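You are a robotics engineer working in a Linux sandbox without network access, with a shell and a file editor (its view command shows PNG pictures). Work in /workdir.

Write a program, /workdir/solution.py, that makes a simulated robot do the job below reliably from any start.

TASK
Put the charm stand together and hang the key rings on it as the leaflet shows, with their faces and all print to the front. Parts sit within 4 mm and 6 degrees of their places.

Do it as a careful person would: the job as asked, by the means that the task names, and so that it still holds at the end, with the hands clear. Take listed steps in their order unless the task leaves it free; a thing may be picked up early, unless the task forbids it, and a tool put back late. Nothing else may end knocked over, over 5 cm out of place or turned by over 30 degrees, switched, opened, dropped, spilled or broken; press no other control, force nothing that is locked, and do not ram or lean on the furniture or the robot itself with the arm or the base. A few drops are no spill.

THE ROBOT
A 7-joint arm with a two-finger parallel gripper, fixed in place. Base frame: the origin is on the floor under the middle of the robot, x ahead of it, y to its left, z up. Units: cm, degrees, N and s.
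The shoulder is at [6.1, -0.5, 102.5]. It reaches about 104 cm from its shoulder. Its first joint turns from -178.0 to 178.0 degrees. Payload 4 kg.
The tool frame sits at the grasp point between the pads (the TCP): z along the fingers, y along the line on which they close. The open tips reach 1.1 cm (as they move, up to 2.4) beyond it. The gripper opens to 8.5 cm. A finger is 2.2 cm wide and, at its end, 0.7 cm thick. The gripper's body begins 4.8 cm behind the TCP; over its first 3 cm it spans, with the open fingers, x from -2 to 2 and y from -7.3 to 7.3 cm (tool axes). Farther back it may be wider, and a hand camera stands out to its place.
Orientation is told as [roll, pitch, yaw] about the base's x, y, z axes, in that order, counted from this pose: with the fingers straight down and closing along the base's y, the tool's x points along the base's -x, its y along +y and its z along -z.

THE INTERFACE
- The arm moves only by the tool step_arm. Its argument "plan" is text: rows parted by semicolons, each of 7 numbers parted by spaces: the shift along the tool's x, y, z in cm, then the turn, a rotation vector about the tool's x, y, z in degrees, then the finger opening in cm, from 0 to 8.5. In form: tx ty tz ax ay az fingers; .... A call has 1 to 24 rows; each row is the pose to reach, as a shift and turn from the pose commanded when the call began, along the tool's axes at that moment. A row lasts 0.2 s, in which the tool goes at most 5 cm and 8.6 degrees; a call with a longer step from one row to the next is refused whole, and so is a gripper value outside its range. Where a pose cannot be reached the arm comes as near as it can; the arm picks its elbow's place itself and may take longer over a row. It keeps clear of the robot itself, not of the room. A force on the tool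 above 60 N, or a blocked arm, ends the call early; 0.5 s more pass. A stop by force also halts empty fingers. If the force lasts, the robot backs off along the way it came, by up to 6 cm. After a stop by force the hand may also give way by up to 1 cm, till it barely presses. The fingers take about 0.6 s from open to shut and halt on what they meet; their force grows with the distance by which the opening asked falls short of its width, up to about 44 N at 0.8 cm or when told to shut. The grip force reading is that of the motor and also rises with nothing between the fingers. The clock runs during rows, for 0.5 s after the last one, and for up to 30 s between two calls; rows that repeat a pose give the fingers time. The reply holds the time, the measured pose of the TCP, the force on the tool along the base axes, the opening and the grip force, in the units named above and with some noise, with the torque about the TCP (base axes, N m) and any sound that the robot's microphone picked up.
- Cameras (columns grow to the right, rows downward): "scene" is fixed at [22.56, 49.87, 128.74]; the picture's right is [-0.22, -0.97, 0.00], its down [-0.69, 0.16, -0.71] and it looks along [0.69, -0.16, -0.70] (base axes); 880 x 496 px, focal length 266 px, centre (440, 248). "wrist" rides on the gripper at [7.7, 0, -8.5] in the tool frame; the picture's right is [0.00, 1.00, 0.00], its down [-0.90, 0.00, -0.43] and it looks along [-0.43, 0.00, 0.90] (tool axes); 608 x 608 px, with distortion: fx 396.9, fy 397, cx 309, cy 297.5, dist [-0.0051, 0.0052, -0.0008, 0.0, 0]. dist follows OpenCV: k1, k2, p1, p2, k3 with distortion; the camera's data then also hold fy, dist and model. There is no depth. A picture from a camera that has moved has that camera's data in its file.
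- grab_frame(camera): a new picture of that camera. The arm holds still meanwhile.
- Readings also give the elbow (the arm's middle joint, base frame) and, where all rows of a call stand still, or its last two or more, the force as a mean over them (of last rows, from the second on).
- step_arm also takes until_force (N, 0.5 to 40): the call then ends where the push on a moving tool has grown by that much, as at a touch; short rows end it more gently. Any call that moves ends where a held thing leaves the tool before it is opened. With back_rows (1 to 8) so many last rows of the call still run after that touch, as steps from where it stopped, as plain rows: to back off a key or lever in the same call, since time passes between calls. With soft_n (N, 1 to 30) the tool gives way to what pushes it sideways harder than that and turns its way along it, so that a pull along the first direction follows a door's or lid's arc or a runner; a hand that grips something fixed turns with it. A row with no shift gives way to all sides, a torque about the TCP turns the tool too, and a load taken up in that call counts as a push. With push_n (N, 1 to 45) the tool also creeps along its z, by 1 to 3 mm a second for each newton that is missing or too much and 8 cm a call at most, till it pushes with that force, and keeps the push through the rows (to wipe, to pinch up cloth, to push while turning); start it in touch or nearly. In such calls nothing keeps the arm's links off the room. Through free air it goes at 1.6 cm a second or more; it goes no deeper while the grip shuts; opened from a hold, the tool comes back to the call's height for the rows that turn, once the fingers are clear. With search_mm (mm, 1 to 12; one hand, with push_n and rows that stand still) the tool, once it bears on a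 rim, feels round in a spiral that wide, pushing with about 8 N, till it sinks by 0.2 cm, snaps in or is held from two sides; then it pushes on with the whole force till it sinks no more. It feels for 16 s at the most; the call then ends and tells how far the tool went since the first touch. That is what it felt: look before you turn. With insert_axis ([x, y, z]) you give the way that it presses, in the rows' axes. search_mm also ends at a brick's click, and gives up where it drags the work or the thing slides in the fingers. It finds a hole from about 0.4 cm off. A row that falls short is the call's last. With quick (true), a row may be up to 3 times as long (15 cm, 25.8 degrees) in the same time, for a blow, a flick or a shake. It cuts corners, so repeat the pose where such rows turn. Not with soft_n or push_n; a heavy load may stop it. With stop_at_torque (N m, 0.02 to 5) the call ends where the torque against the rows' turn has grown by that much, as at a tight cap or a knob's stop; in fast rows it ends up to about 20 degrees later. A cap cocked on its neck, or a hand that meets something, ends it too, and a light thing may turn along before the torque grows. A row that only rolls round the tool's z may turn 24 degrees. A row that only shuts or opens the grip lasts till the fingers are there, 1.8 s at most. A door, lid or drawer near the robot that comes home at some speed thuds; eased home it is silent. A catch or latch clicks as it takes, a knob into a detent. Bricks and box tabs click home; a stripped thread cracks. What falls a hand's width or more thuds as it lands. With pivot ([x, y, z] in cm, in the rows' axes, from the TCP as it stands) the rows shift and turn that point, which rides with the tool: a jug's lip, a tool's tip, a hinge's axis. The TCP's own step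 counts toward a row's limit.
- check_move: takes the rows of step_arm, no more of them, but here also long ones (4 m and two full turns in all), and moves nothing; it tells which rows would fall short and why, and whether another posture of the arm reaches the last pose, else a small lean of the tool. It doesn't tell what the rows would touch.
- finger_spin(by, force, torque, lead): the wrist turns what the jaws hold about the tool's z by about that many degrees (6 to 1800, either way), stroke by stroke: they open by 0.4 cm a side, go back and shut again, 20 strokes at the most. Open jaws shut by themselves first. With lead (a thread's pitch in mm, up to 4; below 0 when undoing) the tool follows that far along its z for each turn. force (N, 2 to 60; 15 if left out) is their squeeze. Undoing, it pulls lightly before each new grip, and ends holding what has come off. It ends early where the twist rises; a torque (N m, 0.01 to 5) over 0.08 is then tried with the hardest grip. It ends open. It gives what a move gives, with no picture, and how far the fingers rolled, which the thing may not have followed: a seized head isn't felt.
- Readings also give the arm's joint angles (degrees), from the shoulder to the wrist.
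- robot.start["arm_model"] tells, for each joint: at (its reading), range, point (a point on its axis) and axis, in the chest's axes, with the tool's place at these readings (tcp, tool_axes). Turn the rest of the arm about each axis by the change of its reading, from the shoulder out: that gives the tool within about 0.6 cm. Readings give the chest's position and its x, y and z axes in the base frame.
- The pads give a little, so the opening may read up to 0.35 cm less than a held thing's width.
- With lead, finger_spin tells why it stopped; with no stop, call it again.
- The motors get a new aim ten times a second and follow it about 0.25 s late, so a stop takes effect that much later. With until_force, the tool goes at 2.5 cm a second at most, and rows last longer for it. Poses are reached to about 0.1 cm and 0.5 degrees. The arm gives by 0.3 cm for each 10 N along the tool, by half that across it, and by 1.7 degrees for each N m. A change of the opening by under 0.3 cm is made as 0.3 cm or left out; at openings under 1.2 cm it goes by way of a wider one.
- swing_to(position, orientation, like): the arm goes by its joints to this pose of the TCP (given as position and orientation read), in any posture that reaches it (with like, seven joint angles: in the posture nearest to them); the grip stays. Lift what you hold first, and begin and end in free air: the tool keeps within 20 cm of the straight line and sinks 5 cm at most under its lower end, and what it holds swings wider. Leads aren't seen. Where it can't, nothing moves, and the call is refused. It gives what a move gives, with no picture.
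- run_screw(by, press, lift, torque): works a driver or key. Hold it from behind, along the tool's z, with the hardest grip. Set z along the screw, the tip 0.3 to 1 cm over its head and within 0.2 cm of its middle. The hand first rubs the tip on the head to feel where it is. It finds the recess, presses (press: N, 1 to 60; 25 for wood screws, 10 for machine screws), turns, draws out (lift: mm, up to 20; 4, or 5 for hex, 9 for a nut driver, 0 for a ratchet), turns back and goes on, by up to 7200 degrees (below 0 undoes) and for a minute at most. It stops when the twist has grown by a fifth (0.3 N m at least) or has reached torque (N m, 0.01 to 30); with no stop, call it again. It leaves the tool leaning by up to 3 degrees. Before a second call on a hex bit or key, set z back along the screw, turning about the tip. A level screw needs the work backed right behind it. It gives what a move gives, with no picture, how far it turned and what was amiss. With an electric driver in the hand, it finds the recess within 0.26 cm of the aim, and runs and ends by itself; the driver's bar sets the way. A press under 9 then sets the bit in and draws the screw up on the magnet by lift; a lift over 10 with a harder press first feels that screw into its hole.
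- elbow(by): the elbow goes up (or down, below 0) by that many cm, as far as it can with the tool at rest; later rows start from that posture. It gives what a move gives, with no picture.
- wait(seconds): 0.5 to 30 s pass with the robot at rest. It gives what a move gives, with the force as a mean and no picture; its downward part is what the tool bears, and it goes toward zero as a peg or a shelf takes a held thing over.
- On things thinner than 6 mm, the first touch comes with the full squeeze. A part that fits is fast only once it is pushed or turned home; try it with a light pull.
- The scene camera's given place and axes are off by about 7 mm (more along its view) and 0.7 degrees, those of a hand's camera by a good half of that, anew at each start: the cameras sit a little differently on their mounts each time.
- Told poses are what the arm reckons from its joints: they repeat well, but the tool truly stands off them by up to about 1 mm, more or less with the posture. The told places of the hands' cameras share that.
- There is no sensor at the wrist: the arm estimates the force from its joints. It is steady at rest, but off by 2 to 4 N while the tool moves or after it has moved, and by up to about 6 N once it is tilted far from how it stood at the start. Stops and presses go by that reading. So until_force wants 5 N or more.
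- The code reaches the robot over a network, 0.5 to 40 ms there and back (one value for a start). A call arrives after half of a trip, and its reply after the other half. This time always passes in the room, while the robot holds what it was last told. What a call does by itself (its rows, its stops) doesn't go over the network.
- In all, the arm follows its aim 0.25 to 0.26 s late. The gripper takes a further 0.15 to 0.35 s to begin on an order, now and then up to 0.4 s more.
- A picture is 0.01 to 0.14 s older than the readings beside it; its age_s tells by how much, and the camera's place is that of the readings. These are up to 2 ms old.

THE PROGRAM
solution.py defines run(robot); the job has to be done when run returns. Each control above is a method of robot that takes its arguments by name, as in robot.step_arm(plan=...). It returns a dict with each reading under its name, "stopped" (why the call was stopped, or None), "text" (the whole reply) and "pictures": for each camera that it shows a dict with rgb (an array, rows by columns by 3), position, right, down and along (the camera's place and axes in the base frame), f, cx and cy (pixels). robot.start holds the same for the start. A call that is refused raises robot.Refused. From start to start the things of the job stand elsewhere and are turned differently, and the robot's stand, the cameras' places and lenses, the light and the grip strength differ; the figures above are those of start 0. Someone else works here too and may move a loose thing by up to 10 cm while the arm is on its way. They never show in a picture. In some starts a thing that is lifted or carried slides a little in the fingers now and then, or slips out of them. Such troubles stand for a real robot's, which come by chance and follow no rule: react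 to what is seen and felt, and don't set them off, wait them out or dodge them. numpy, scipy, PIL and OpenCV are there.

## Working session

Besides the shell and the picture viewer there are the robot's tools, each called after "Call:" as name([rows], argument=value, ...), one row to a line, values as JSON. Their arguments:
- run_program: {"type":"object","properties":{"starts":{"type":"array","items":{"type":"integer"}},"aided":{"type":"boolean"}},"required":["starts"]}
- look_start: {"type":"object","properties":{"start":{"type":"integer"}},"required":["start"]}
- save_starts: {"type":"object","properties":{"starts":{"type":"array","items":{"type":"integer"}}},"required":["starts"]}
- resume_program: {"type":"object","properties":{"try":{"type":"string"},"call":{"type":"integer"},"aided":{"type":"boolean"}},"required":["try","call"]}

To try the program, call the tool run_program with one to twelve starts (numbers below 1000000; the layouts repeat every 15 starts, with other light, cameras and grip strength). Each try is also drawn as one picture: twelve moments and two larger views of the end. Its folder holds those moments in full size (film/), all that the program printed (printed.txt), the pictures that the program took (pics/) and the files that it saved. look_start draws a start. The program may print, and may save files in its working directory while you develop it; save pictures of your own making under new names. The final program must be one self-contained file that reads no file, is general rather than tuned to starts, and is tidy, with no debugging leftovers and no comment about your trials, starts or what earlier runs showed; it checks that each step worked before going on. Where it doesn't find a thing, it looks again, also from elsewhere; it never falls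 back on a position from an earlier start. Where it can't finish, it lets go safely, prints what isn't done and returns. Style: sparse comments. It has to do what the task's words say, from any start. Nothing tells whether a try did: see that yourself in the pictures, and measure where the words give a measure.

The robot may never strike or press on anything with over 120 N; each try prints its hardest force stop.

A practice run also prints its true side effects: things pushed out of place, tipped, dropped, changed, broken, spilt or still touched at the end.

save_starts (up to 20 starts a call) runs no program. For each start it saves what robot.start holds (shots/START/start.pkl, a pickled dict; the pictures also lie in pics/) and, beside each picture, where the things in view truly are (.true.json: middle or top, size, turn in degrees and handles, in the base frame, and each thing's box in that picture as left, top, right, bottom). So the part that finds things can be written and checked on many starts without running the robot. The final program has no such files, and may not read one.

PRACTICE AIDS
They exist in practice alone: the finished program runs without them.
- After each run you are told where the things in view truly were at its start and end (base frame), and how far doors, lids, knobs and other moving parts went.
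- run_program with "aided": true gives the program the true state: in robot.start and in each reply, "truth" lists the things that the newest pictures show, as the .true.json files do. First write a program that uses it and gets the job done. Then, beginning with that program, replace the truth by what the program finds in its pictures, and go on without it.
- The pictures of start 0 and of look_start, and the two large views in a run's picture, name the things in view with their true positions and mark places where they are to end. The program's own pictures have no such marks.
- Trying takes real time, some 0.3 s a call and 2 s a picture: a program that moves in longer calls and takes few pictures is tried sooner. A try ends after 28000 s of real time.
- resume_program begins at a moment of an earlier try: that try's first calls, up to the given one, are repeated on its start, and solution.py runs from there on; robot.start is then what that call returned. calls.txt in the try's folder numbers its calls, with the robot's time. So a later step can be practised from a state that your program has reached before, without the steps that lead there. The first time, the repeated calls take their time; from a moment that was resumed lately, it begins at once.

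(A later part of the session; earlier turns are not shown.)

```bash
cd /workdir && cat dev/src/f_job.py
```

```text
# ---------------------------------------------------------------- the job

LOOKOUTS = [(55, 42, 124, 35), (30, 36, 122, 25), (30, 60, 126, 42), (8, 62, 126, 42), (0, 45, 122, 32)]
DETOURS = [(0, 0, 0, 0), (9, -5, 4, 3), (-9, 4, -3, -4)]
SLIPS = steps_grid(x=(-0.1, 0, 0.1), z=np.arange(-4, 0.6, 0.1), b=np.arange(-10, 10.1))
SWINGS = steps_grid(x=np.arange(-0.45, 0.5, 0.15), z=np.arange(-4, 0.6, 0.12), b=np.arange(-36, 37, 1.2))
TWISTS = steps_grid(y=np.arange(-0.9, 1.0, 0.1), b=(-2.5, 0, 2.5), c=np.arange(-30, 31, 3))
JOLTS = steps_grid(**dict.fromkeys('xyz', np.arange(-0.45, 0.5, 0.15)))
MISFITS = steps_grid(x=np.arange(-0.6, 0.7, 0.2), y=np.arange(-0.6, 0.7, 0.2), z=np.arange(0, 1.7, 0.2),
                     b=(-4, -2, 0, 2, 4))
SCANT, BRUSH = 0.03, -0.29
CHARM_COLOURS = ('orange', 'yellow', 'green', 'blue')


def lookout(azimuth, radius, height, tilt):
    return aim_eye(SHOULDER * (1, 1, 0) + heading(azimuth) * radius + Z * height, azimuth, tilt)


class Job:
    def __init__(self, robot):
        self.arm, self.world = Arm(robot), World()
        add = self.world.add
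        self.base = add('base', BASE)
        self.panel_block, self.board_block = add('panel holder', PANEL_BLOCK), add('rail holder', BOARD_BLOCK)
        self.tag_block, self.rack = add('tag holder', TAG_BLOCK), add('key ring holder', RACK)
        self.panels = [add('side panel', PANEL, T, self.panel_block) for T in PANEL_SEATS]
        self.boards = [add(name, shape, T, self.board_block) for name, shape, T in
                       zip(('rail', 'rail', 'header'), (RAIL, RAIL, HEADER), BOARD_SEATS)]
        self.tag = add('price tag', TAG, TAG_SEAT, self.tag_block)
        self.dishes = [add(colour + ' dish', DISH, colour=colour) for colour in ('pink', 'green')]
        self.charms = [add('key ring', CAT, shift(x, y, 0.4), self.rack) for x, y in RACK_SLOTS]
        self.leaflet = add('leaflet', LEAFLET)
        for colour in ('pink', 'teal'):
            add('pot', POT, colour=colour)
        self.sites = [self.base, self.panel_block, self.board_block, self.tag_block, self.rack]
        self.parts = [*self.panels, *self.boards, *self.dishes, self.tag, *self.charms]
        self.load, self.way, self.held, self.home, self.laying = None, None, None, None, False

    # ---- seeing

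    def find(self, root, plan):
        shape, rest, yaws, where, others = self.world.whole(root), flat(0, 0, 0), range(0, 360, 3), 1.0, ()
        if root is self.leaflet:
            rest, yaws, where = LEAFLET_REST, range(-120, 0, 2), norm(plan.grid - SHOULDER[:2]) > 72
        elif root.colour:
            tint = plan.mean(TABLE + root.shape.P[0, 2], lambda v, uv: v.sample(uv, tinted(v, root.colour)))
            P = np.dstack([plan.grid, np.full(tint.shape, TABLE + 2)])
            others = self.world.solids([root])
            patch = cv2.blur(tint, (11, 11)) - 1.3 * cv2.blur(tint, (35, 35))
            yaws, where = [0], np.maximum(patch, 0) * (distances(others, P, 0) > 1)
        guesses = plan.guesses(shape, rest, yaws, 6, where)
        if root in (self.rack, self.tag_block):
            guesses = [T for T in both_ways(guesses) if T[:3, 1] @ (T[:3, 3] - SHOULDER) > 0]
        if root is self.leaflet:
            guesses = [T @ shift(x) for T in guesses for x in (-3, 0, 3)]
        return best_fit(plan.views, shape, guesses, {DISH: 0.38, POT: 0.3}.get(root.shape, 0.5), others)

    def sort_charms(self, views):
        """Two key rings of each colour, told by the order of their hues."""
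        hues, brow = [], steps_grid(x=(-1.4, -1.1, -0.8, 0.8, 1.1, 1.4), y=(-0.2, 0, 0.2), z=(2, 2.4, 2.8))[:, :3]
        for charm in self.charms:
            P = carry(charm.T, brow)
            colours = np.concatenate([v.sample(uv)[v.open_at(uv)] for v, uv in [(v, v.project(P)) for v in views]])
            hue, strength, _ = cv2.cvtColor(colours[None] / 255, cv2.COLOR_RGB2HSV)[0].T
            hues.append(np.median((hue[strength >= np.median(strength)] + 30) % 360))
        for rank, i in enumerate(np.argsort(hues)):
            self.charms[i].colour = CHARM_COLOURS[rank // 2]
            self.charms[i].name = self.charms[i].colour + ' key ring'
            self.charms[i].shape = BEAR if self.charms[i].colour in ('yellow', 'blue') else CAT
        debug('hues', np.round(hues), [c.colour for c in self.charms])

    def overview(self, attempt):
        """Pictures of the whole table, from other places at each attempt."""
        arm, views = self.arm, []
        if self.load is None:
            arm.grip = 8.5
        self.rise()
        arm.repose(self.perch(), 0)
        for spot in np.add(LOOKOUTS, DETOURS[attempt]) + np.multiply((0, 8, 8, 0), self.load is not None):
            self.travel(raised(lookout(*spot), 0))
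            views.append(arm.picture())
        return views

    def close_views(self, middle, distance, eyes):
        """Pictures from three sides, not those of the `eyes` so far, that show the most of what lies round `middle`."""
        solids, options, chosen = self.world.solids(), [], []
        around = middle + steps_grid(x=(-5, 0, 5), y=(-5, 0, 5), z=[1])[:, :3]
        for side, tilt, d in itertools.product(range(-45, 46, 15), (20, 35, 50, 65, 80), (distance, distance - 5)):
            back = -aim(middle, bearing(middle) + side, tilt)[:3, :3] @ LENS[:3, :3] @ (0, -0.2, 0.98)
            T = aim_eye(middle + d * back, bearing(middle) + side, tilt)
            reachable = reach_margin(T) > 1 and carry(T, -WRIST_BACK * Z)[0] > 0
            if reachable and clearance(solids, hand_balls(8.5), [T])[0] > 3:
                hidden = np.any([blocked(middle + d * back, around, *solid) for solid in solids], 0).mean()
                options.append((hidden + abs(side) / 500 + tilt / 300 + (d < distance) / 20, middle + d * back, T))
        for _ in range(min(3, len(options))):
            _, eye, T = min(options, key=lambda o: o[0] - min([0.5] + [norm(o[1] - e) / distance for e in eyes]))
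            eyes.append(eye)
            chosen.append(T)
        self.arm.grip, views = 8.5, []
        for T in sorted(chosen, key=lambda T: bearing(T[:3, 3])):
            with contextlib.suppress(Trouble):
                self.travel(T)
                views.append(self.arm.picture())
        return views

    def survey(self):
        arm = self.arm
        arm.move(raised(arm.T, 116))
        for attempt in range(len(DETOURS)):
            views = self.overview(attempt)
            if arm.lens is None:
                arm.mount, arm.lens = calibrate(views)
            if arm.lens is not None:
                self.take_stock(views, [t for t in self.world.things if t.parent is None])
                if all(t.known for t in self.sites + self.parts):
                    self.sort_charms(views)
                    for part in self.parts:
                        part.tint = tint_of(views, part.shape, part.T, self.world.solids([part]))
                    return arm.picture()
        raise Trouble('these were not found: ' + ', '.join(t.name for t in self.sites + self.dishes if not t.known))

    def take_stock(self, views, roots):
        plan = Plan(views)
        for root in roots:
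            T = self.find(root, plan)
            if T is not None:
                root.local, root.lost = T, False
            debug('found', root.name, None if T is None else (T[:3, 3].round(2), round(yaw_of(T), 1)))

    def seek(self):
        """Finds the things that aren't where they were; a holder that isn't found has lost its parts."""
        for attempt in range(len(DETOURS)):
            lost = [site for site in self.sites if site.lost]
            if lost:
                self.take_stock(self.overview(attempt), lost)
        if self.base.lost:
            raise Trouble('the base is not found')
        for part in self.parts:
            if part.parent in self.sites and part.parent.lost:
                self.lose(part)
        for site in self.sites:
            site.lost = False
        for part in self.parts:
            if part.lost and self.load is None:
                self.locate(part)

    def whereabouts(self, part):
        """Places to look for a part: where it was last, under that, and wherever else its colour shows."""
        likeliest, last = (carry(T, part.shape.middle) for T in (part.hints[0], part.T))
        if likeliest[2] > TABLE + 8:
            yield likeliest
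        yield from [np.r_[last[:2], TABLE + 1]] * 2
        plan, radius = Plan(self.overview(0)), part.shape.radius
        like = plan.mean(TABLE + 1, lambda v, uv: v.sample(uv, likeness(v, part.tint, radius / 2)))
        like = cv2.blur(like, (int(radius / plan.cell),) * 2) * (np.abs(norm(plan.grid - SHOULDER[:2]) - 66) < 28)
        for thing in self.parts:
            if thing.known:
                like *= box_distance(np.dstack([plan.grid, 0 * like + thing.T[2, 3]]), thing.T, thing.shape.boxes) > 2
        for _, xy in plan.peaks(like, 4, 14):
            yield np.r_[xy, TABLE + 1]

    def align(self, views, middle):
        """Makes the pictures agree with one another by the holders round `middle`."""
        world = self.world
        near = sorted(self.sites, key=lambda site: norm(site.T[:3, 3] - middle))[:3]
        frames = register(views, [(world.whole(site), site.T, world.solids(world.family(site))) for site in near])
        for site, T in zip(near, frames):
            site.local = T

    def locate(self, part):
        shape, world, eyes = part.shape, self.world, []
        for middle in self.whereabouts(part):
            views = self.close_views(middle, 24 + shape.radius, eyes)
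            if not views:
                continue
            self.align(views, middle)
            T = find_fallen(views, shape, part.tint, middle, [t for t in world.things if t.known], part.hints)
            if T is not None:
                part.local = T @ frame(R=turn(Z * -yaw_of(T) * T[2, 2] * (shape is DISH)))
                debug('located', part.name, carry(T, shape.middle).round(1), 'axes up', T[2, :3].round(2))
                part.lost, part.fallen, part.hints = False, True, []
                return
        part.lost, part.local = False, None
        raise Trouble('the %s is not found' % part.name)

    def lose(self, part, *hints):
        part.put(part.T)
        part.place, part.lost, part.hints = None, True, [*hints, part.T]

    def look(self, root):
        """Updates where a thing stands, with all that it carries."""
        view = self.arm.picture()
        others = self.world.solids([t for t in self.world.family(root) if not t.hung])
        axes = frame(carry(root.T, root.shape.middle * (root in self.parts)))
        if root.fallen:
            T, fit = hunt([view], root.shape, root.T, (0.05, 0.05, 0.03, 0.1, 0.1, 0.2), JOLTS, others, axes, 0.6)
        else:
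            shape = self.world.whole(root)
            T, fit = hunt([view], shape, root.T, (0.7, 0.7, 0.1, 0.1, 0.1, 2), NUDGES, others, axes, 0.58)
        debug('look', root.name, gap(root.T, T).round(2), round(fit.share, 2), fit.seen)
        if fit.share < (0.3 if span([root.T, T])[-1] < 0.7 and not root.fallen else 0.5):
            root.lost = True
            if root in self.parts:
                self.lose(root)
            raise Trouble('the %s is not where it was' % root.name)
        root.local, root.lost = T, False
        return view

    def examine(self, part, views):
        """Updates how a part sits on what carries it; False if it isn't seen there."""
        if part.hung:
            part.local = part.place @ shift(y=-0.3)
            axes, spread, steps = part.T @ shift(z=RING_Z + RING_R), (0.08, 0.4, 0.02, 0.4, 2, 8), TWISTS
        else:
            axes, spread, steps = part.T @ frame(part.shape.middle), (0.3, 0.3, 0.3, 2, 2, 2), MISFITS
        T, fit = hunt(views, part.shape, part.T, spread, steps, self.world.solids([part]), axes, 0.78)
        debug('seen', part.name, (gap(part.T, T) if part.place is None else misfit(part.shape, self.base.T @ part.place, T)).round(2), round(fit.share, 2), fit.seen)
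        if fit.share > 0.55 and part.place is not None:
            part.put(T, self.base)
            if part.seated() and not part.hung:
                part.local = part.place
        return fit.share > 0.55

    def look_at_load(self, view):
        """Finds how the load sits in the fingers: it can slide and turn between the pads, mostly downwards."""
        part, expected = self.load, view.tool @ self.held
        pads = view.tool @ shift(z=tip_reach(view.width) - 1)
        across = np.cross(pads[:3, 1], Z - 0.01 * pads[:3, 2])
        across /= norm(across)
        axes = frame(pads[:3, 3], np.c_[across, pads[:3, 1], np.cross(across, pads[:3, 1])])
        T, fit, deepest = None, None, -4.1 if part in self.panels + self.boards else -1.7
        if part in self.boards:
            T, fit = settle([view], part.shape, expected, (0.08, 0.03, 0.15, 0.2, 0.4, 0.2), axes=axes)
        for slips in [SWINGS] if part in self.panels else [SLIPS, SWINGS]:
            if fit is None or fit.share < 0.6:
                T, fit = hunt([view.unmasked()], part.shape, expected, (0.08, 0.03, 0.4, 0.2, 1.5, 0.2),
                              slips[slips[:, 2] > deepest], (), axes)
        d = gap(axes, T @ inv(expected) @ axes)
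        debug('load', d.round(2), round(fit.share, 2), fit.seen, round(self.arm.width, 2))
        slid = norm(d[:3]) > 0.3 or abs(d[4]) > 2.5
        debug('! load unseen' if fit.share < (0.65 if slid else 0.55) else 'SLID') if slid or fit.share < 0.55 else 0
        if fit.share > (0.65 if slid else 0.55):
            part.local = inv(view.tool) @ T
            self.held = part.local if slid else self.held

    # ---- planning

    def steps(self):
        """The leaflet's steps: the parts that may be used, and the place."""
        steps = [(self.panels, place) for place in PANEL_PLACES[::-1]]
        steps += list(zip((self.boards[1::-1], self.boards[1::-1], self.boards[2:]), BOARD_PLACES))
        steps += [([dish], DISH_PLACES[dish.colour]) for dish in self.dishes] + [([self.tag], TAG_PLACE)]
        return steps + [([c for c in self.charms if c.colour == colour], place) for colour, place in CHARM_PLACES]

    def standing(self, parts):
        """Those that still wait where they stood; of the rails, only the one that is to go first."""
        return [p for p in parts if p.parent is not self.base and not p.fallen][:1 if parts[0].shape is RAIL else 2]

    def best_way(self, parts, place):
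        """The merit, the part and the way; the merit is below 0 if the hand can't do it."""
        best = -np.inf, None, None
        for part in parts:
            solids, options = self.world.solids([part]), list(ways(part.shape, place))
            if part.fallen or part in self.panels:
                options += further_ways(part.shape, place)
            for way in sorted(options, key=lambda way: way.cost):
                if best[0] < way.merit(1.5):
                    room = way.room_to_take(part.shape, part.T, solids) - 2 * self.has_failed(part, way)
< truncated lines 271-357 >
...m.move(goal, step=2)
                return

    def limber(self, waypoints, enough=1.0):
        """Changes the arm's posture, high above the table, if the waypoints ahead ask for it."""
        arm, perch, options = self.arm, self.perch(), []

        def ahead(T):
            return [T, *self.route(T, waypoints[0], self.load), *waypoints]

        path = ahead(arm.T)
        now = self.ease(arm.q, path) if arm.reaches(path_poses(path, 3)) else -0.3
        for hub in (perch, raised(frame(perch[:3, 3], waypoints[0][:3, :3]), 0)):
            if max([now] + [1.5 * option[0] for option in options]) < enough and reach_margin(hub) > 0:
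                path, postures = ahead(hub), arm.chain.postures(hub)
                options += [(self.ease(q, path) - 0.15 * (q[5] < 0), hub, kind) for kind, q in enumerate(postures)]
        options = sorted([option for option in options if option[0] > now + 0.1], key=lambda option: -option[0])
        debug('ease', round(now, 2), np.round([o[0] for o in options[:5]], 2)) if now < 0 or options else 0
        for _, hub, kind in options[:5]:
            self.rise()
            if arm.repose(hub, kind) and arm.reaches(path_poses(ahead(arm.T), 3)):
                return
            debug('! posture')

    def travel(self, goal, *then):
        self.limber([goal, *then], 0.15)
        if not self.arm.move(*self.route(self.arm.T, goal, self.load), rest=3):
            raise Trouble('the arm was stopped on its way')

    # ---- the base

    def turn_base(self):
        """Slides the base round till its front is towards the robot and all its places can be reached."""
        for _ in range(6):
            slides = Slides(self.base.T, self.world.solids([self.base]))
            goals = list(slides.goals(6))
            worth = [self.prospect(slides.frame(goal)) - 0.05 * i for i, goal in enumerate(goals)]
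            legs = slides.legs(goals[np.argmax(worth)]) if goals else []
            debug('slide', np.round(worth, 2), [len(p) for _, p in legs])
            if not legs or (abs(wrap(yaw_of(self.base.T) - yaw_of(legs[-1][1][-1]))) < 25
                            and self.prospect(self.base.T) > max(worth) - 0.1):
                return
            self.slide(*legs[0])

    def slide(self, grasp, path):
        arm, base = self.arm, self.base
        arm.grip = WALL_OPENING
        hover = shift(z=5) @ grasp
        self.limber([path[0] @ hover] + [T @ grasp for T in path] + [path[-1] @ hover])
        self.travel(base.T @ hover)
        self.look(base)
        entry = shift(np.sign(grasp[0, 3]) * ((WALL_OPENING - WALL) / 2 - 0.13)) @ grasp
        arm.move(base.T @ shift(z=WALL_DEPTH + 0.8) @ entry, step=2)
        self.look(base)
        arm.move(base.T @ shift(z=WALL_DEPTH + 0.5) @ entry)
        arm.move(base.T @ entry, step=0.4, until_force=10)
        if gap(base.T, arm.T @ inv(entry))[2] < 0.3:
            arm.fingers(0)
            arm.picture()
            if abs(arm.width - WALL) < 0.4 and norm(gap(path[0], base.T)[:3]) < 1:
                arm.move(*[T @ grasp for T in path[1:]], step=1.0, angle=3)
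                base.local = arm.T @ inv(grasp)
            arm.fingers(WALL + 0.4)
        arm.move(shift(z=5) @ arm.T, step=1.5)
        self.look(base)

    # ---- the parts

    def grip(self, part, way):
        arm, planned = self.arm, part.T
        arm.grip = way.opening
        part.missed.append(way.take)
        self.travel(part.T @ way.standoff, *way.taking(part.T))
        view = self.look(part.root)
        if norm(gap(planned, part.T)[:3]) > 1:
            part.missed.pop()
            raise Trouble('the %s has moved' % part.name)
        standoff, _, take, _ = way.taking(part.T)
        arm.move(standoff, take, step=1.5, until_force=12)
        reached = span([arm.T, take])[-1] < 0.8
        if reached:
            arm.fingers(0)
        if not reached or abs(arm.width - way.width) > 0.45:
            arm.fingers(way.opening)
            arm.move(standoff, step=1.5)
            if part.parent is None or not self.examine(part, [view, arm.picture()]):
                self.lose(part)
            raise Trouble('the %s was not gripped' % part.name)
        d = gap(np.eye(4), inv(arm.T) @ part.T @ way.take)
        debug('held', d.round(2), arm.width)
        self.home = part.T
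        part.parent, part.local, part.place, part.missed = arm, nudge(d * (1, 0, 1, 0, 1, 0)) @ inv(way.grasp), None, []
        self.load, self.held, self.way, arm.span = part, part.local, way, arm.width

    def take(self, part, way, site, laying=False):
        taking, setting, self.laying = way.taking(part.T), way.setting(site.T), laying
        self.limber([*taking, *self.route(taking[-1], setting[0], part, way.grasp), *setting])
        self.grip(part, way)
        self.lift()

    def lift(self):
        arm, part = self.arm, self.load
        goal = part.T[2, 3] + 3.5
        for _ in range(3):
            if goal - part.T[2, 3] > 0.5:
                arm.move(shift(z=goal - part.T[2, 3]) @ arm.T, step=1.0, until_force=25)
                self.look_at_load(arm.picture())

    def holding(self, T, site=None):
        """The tool's frame that brings the load to T in the frame of a site, by default the base."""
        return (site or self.base).T @ T @ inv(self.load.local)

    def sight(self):
        self.look_at_load(self.look(self.base))

    def lower(self, part, way):
        """Lowers the part into its seat; where it catches, it is rocked about under a light pressure."""
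        arm, place = self.arm, way.path[-1]

        def above(T):
            return gap(self.base.T @ T, part.T)[2]

        if above(way.path[2]) > -0.5:
            arm.move(self.holding(way.path[2]), step=0.7, until_force=8)
        for T in [T for T in way.path[3:-1] if above(T) > -0.5] + [shift(z=-0.4) @ place]:
            sways, last = way.sways, np.inf
            while not arm.move(self.holding(T), step=0.4, angle=2, until_force=7, free=False):
                debug('off', gap(self.base.T @ place, part.T).round(2))
                stuck, last = above(T) > last - 0.4, above(T)
                if above(place) < (way.doubt if stuck else 0.35):
                    return True
                sways = sways[1:] if stuck else way.sways
                if not sways:
                    return False
                arm.rows([self.holding(shift(z=last - 0.15) @ T @ nudge(d)) for d in sways[0]], free=False)
        debug('off free', gap(self.base.T @ place, part.T).round(2))
        with contextlib.suppress(Trouble):
            self.look(self.base)
            return norm(gap(self.base.T @ place, part.T)[:2]) < 1
        return False

    def insert(self, part, way):
        if part in self.charms:
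            return all(self.arm.move(self.holding(T), step=0.8, until_force=8) for T in way.path[2:])
        return self.lower(part, way)

    def deliver(self, part, way):
        arm = self.arm
        self.travel(*map(self.holding, way.path))
        self.sight()
        for _ in range(3):
            arm.move(self.holding(way.path[1]), step=1.0)
            self.sight()
            if self.insert(part, way):
                return
            debug('! again')
        arm.move(self.holding(way.path[1]), step=1.0)
        raise Trouble('the %s does not go in' % part.name)

    def release(self, parent, local):
        arm, part = self.arm, self.load
        part.parent, part.local, self.load, arm.span = parent, local, None, 0
        arm.fingers(self.way.release)
        arm.move(arm.T @ shift(z=-STANDOFF), step=1.5)

    def lay_anew(self, part, way, site, lying):
        """Lays a fallen part down where, and so that, it is better to take."""
        arm = self.arm
        debug('RELAY', part.name, way.width, carry(way.grasp, Z * 2).round(1), way.grasp[:3, 2].round(2), lying[:3, 1:3].T.round(1).tolist())
        way.release = way.opening
        self.take(part, way, site, laying=True)
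        self.travel(*[self.holding(T, site) for T in way.path])
        self.look_at_load(arm.picture())
        arm.move(*[self.holding(T, site) for T in way.path[1:3]], step=1.0, until_force=10)
        arm.move(self.holding(way.path[-1], site), step=0.5, until_force=6)
        self.release(site, lying)
        self.lose(part)
        self.locate(part)

    def fetch(self, parts, place):
        """Takes one of the parts, a fallen one first, in a way that suits the place."""
        for _ in range(5):
            free = [p for p in parts if p.place is None and p.known]
            if not free:
                raise Trouble('there is no %s for it' % parts[0].name)
            standing = self.standing(free)
            merit, part, way = self.best_way([p for p in free if p.fallen] or standing, place)
            if part.fallen and merit < SCANT:
                site = self.base if part in self.panels + self.boards else self.panel_block
                rest_merit, rest_way, lying = self.best_rest(part, site)
                debug('rest', round(rest_merit, 2))
                if rest_merit > (SCANT if standing else max(merit, BRUSH)):
                    self.lay_anew(part, rest_way, site, lying)
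                    continue
                if standing:
                    merit, part, way = self.best_way(standing, place)
            if merit < (BRUSH if part.fallen else 3 * BRUSH):
                if part.fallen:
                    self.lose(part)
                raise Trouble('the %s is where the hand cannot take it' % part.name)
            debug('STEP', part.name, round(merit, 2), 'tilt', round(np.degrees(np.arccos(-way.grasp[2, 2]))), way.width, round(way.cost, 1))
            self.take(part, way, self.base)
            for other in free:
                if other.fallen and other is not part:
                    self.lose(other)
            return
        raise Trouble('the %s does not come to lie right' % parts[0].name)

    def assemble(self, parts, place):
        """One step of the leaflet."""
        part = next((p for p in parts if p.place is place), None)
        again = part is not None
        if again:
            _, part, way = self.best_way([part], place)
            self.grip(part, way)
            self.insert(part, way)
        else:
            if self.load is None:
                self.fetch(parts, place)
            part = self.load
            self.deliver(part, self.way)
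        part.place, part.fallen = place, False
        self.release(self.base, place)
        self.check(part, self.look(self.base))
        if not (part.hung or part.seated(0.7 if again else 0.4)):
            raise Trouble('the %s is not quite in its place' % part.name)

    def check(self, part, view):
        """Finds how a part sits in its place, if need be with a second look."""
        seen_from = inv(self.base.T) @ view.cam
        if self.examine(part, [view]) and (part.hung or part.seated()):
            return
        self.travel(self.viewpoint(part))
        views, part.local = [self.look(self.base), view], part.place
        view.remount(inv(view.told) @ self.base.T @ seen_from)
        if not (self.examine(part, views) or self.examine(part, views[:1])):
            self.lose(part)
            raise Trouble('the %s is not in its place' % part.name)

    def viewpoint(self, part):
        p = carry(part.place, part.shape.middle)
        return self.base.T @ aim_eye(np.array([0.5 * p[0], -22, 0.7 * p[2] + 20]), 90, 62)

    def straighten(self, charm, place):
        """Two finger tips astride the peg push the ring along it to its place, which also squares it."""
        arm, depth = self.arm, -0.08
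        if not charm.hung:
            self.assemble([charm], place)
        for _ in range(7):
            arm.grip = FORK
            self.travel(self.base.T @ place @ shift(y=-3.5) @ RING_PUSH)
            self.check(charm, self.look(self.base))
            _, y, _, _, _, twist = misfit(charm.shape, place, charm.local)
            if abs(y + 0.05) < 0.23 and abs(twist) < 3.3:
                return
            depth = max(depth + 0.08, y + 0.15)
            if depth > 0.35:
                debug('! rehang')
                self.assemble([charm], place)
                depth = -0.08
                continue
            debug('push', round(depth, 2))
            stops = [self.base.T @ place @ shift(y=y) @ RING_PUSH for y in (-1.3, depth, depth - 0.6)]
            arm.move(stops[0], step=1.0, until_force=8)
            arm.move(stops[1], step=0.2, until_force=8)
            arm.move(stops[2], step=0.2, rest=0)
        raise Trouble('the %s does not hang square' % charm.name)

    # ---- the whole

    def let_go(self):
        """Sets the load down where it came from or, failing that, on what lies below."""
        arm, part = self.arm, self.load
        if part is None:
            return
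        with contextlib.suppress(Trouble):
            self.travel(shift(z=4) @ self.home @ inv(part.local))
        with contextlib.suppress(Trouble):
            arm.move(shift(z=TABLE - carry(part.T, part.shape.outline)[:, 2].min()) @ arm.T, step=0.6, until_force=6)
        self.release(None, part.T)
        self.lose(part, self.home)

    def persist(self, step, *args):
        """Does a step; where it goes wrong, looks for what is lost and tries again. False if it stays undone."""
        arm = self.arm
        for attempt in range(7):
            try:
                self.seek()
                step(*args)
                return True
            except (Trouble, arm.robot.Refused) as trouble:
                print('Trouble: %s.' % trouble)
            if arm.slipped:
                part, self.load, arm.span = self.load, None, 0
                debug('! DROP', part.name, part.T[:3, 3].round(1))
                self.lose(part, self.home)
                arm.move(arm.T @ shift(z=-5), shift(z=5) @ arm.T @ shift(z=-5), step=1.5, until_force=15)
            elif attempt in (3, 6) or self.laying:
                self.let_go()
        return False

    def build(self):
        self.survey()
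        self.persist(self.turn_base)
        for parts, place in self.steps():
            if not self.persist(self.assemble, parts, place) and parts[0].shape in (PANEL, RAIL):
                return
            row = [c for c in self.charms if c.place is not None and c.place[2, 3] == place[2, 3]]
            for charm in sorted(row, key=lambda c: c.place[0, 3]) if len(row) == len(PEGS) else ():
                self.persist(self.straighten, charm, charm.place)

    def report(self):
        undone = [part.name for part in self.parts if part.place is None or not part.seated(0.5)]
        print('Not in place: ' + ', '.join(undone) if undone else 'The stand is built and the key rings are hung.')


def run(robot):
    job = Job(robot)
    for stage in (job.build, job.let_go, job.rise):
        try:
            stage()
        except Exception as trouble:
            print('Stopped: %s.' % trouble)
    job.report()
```

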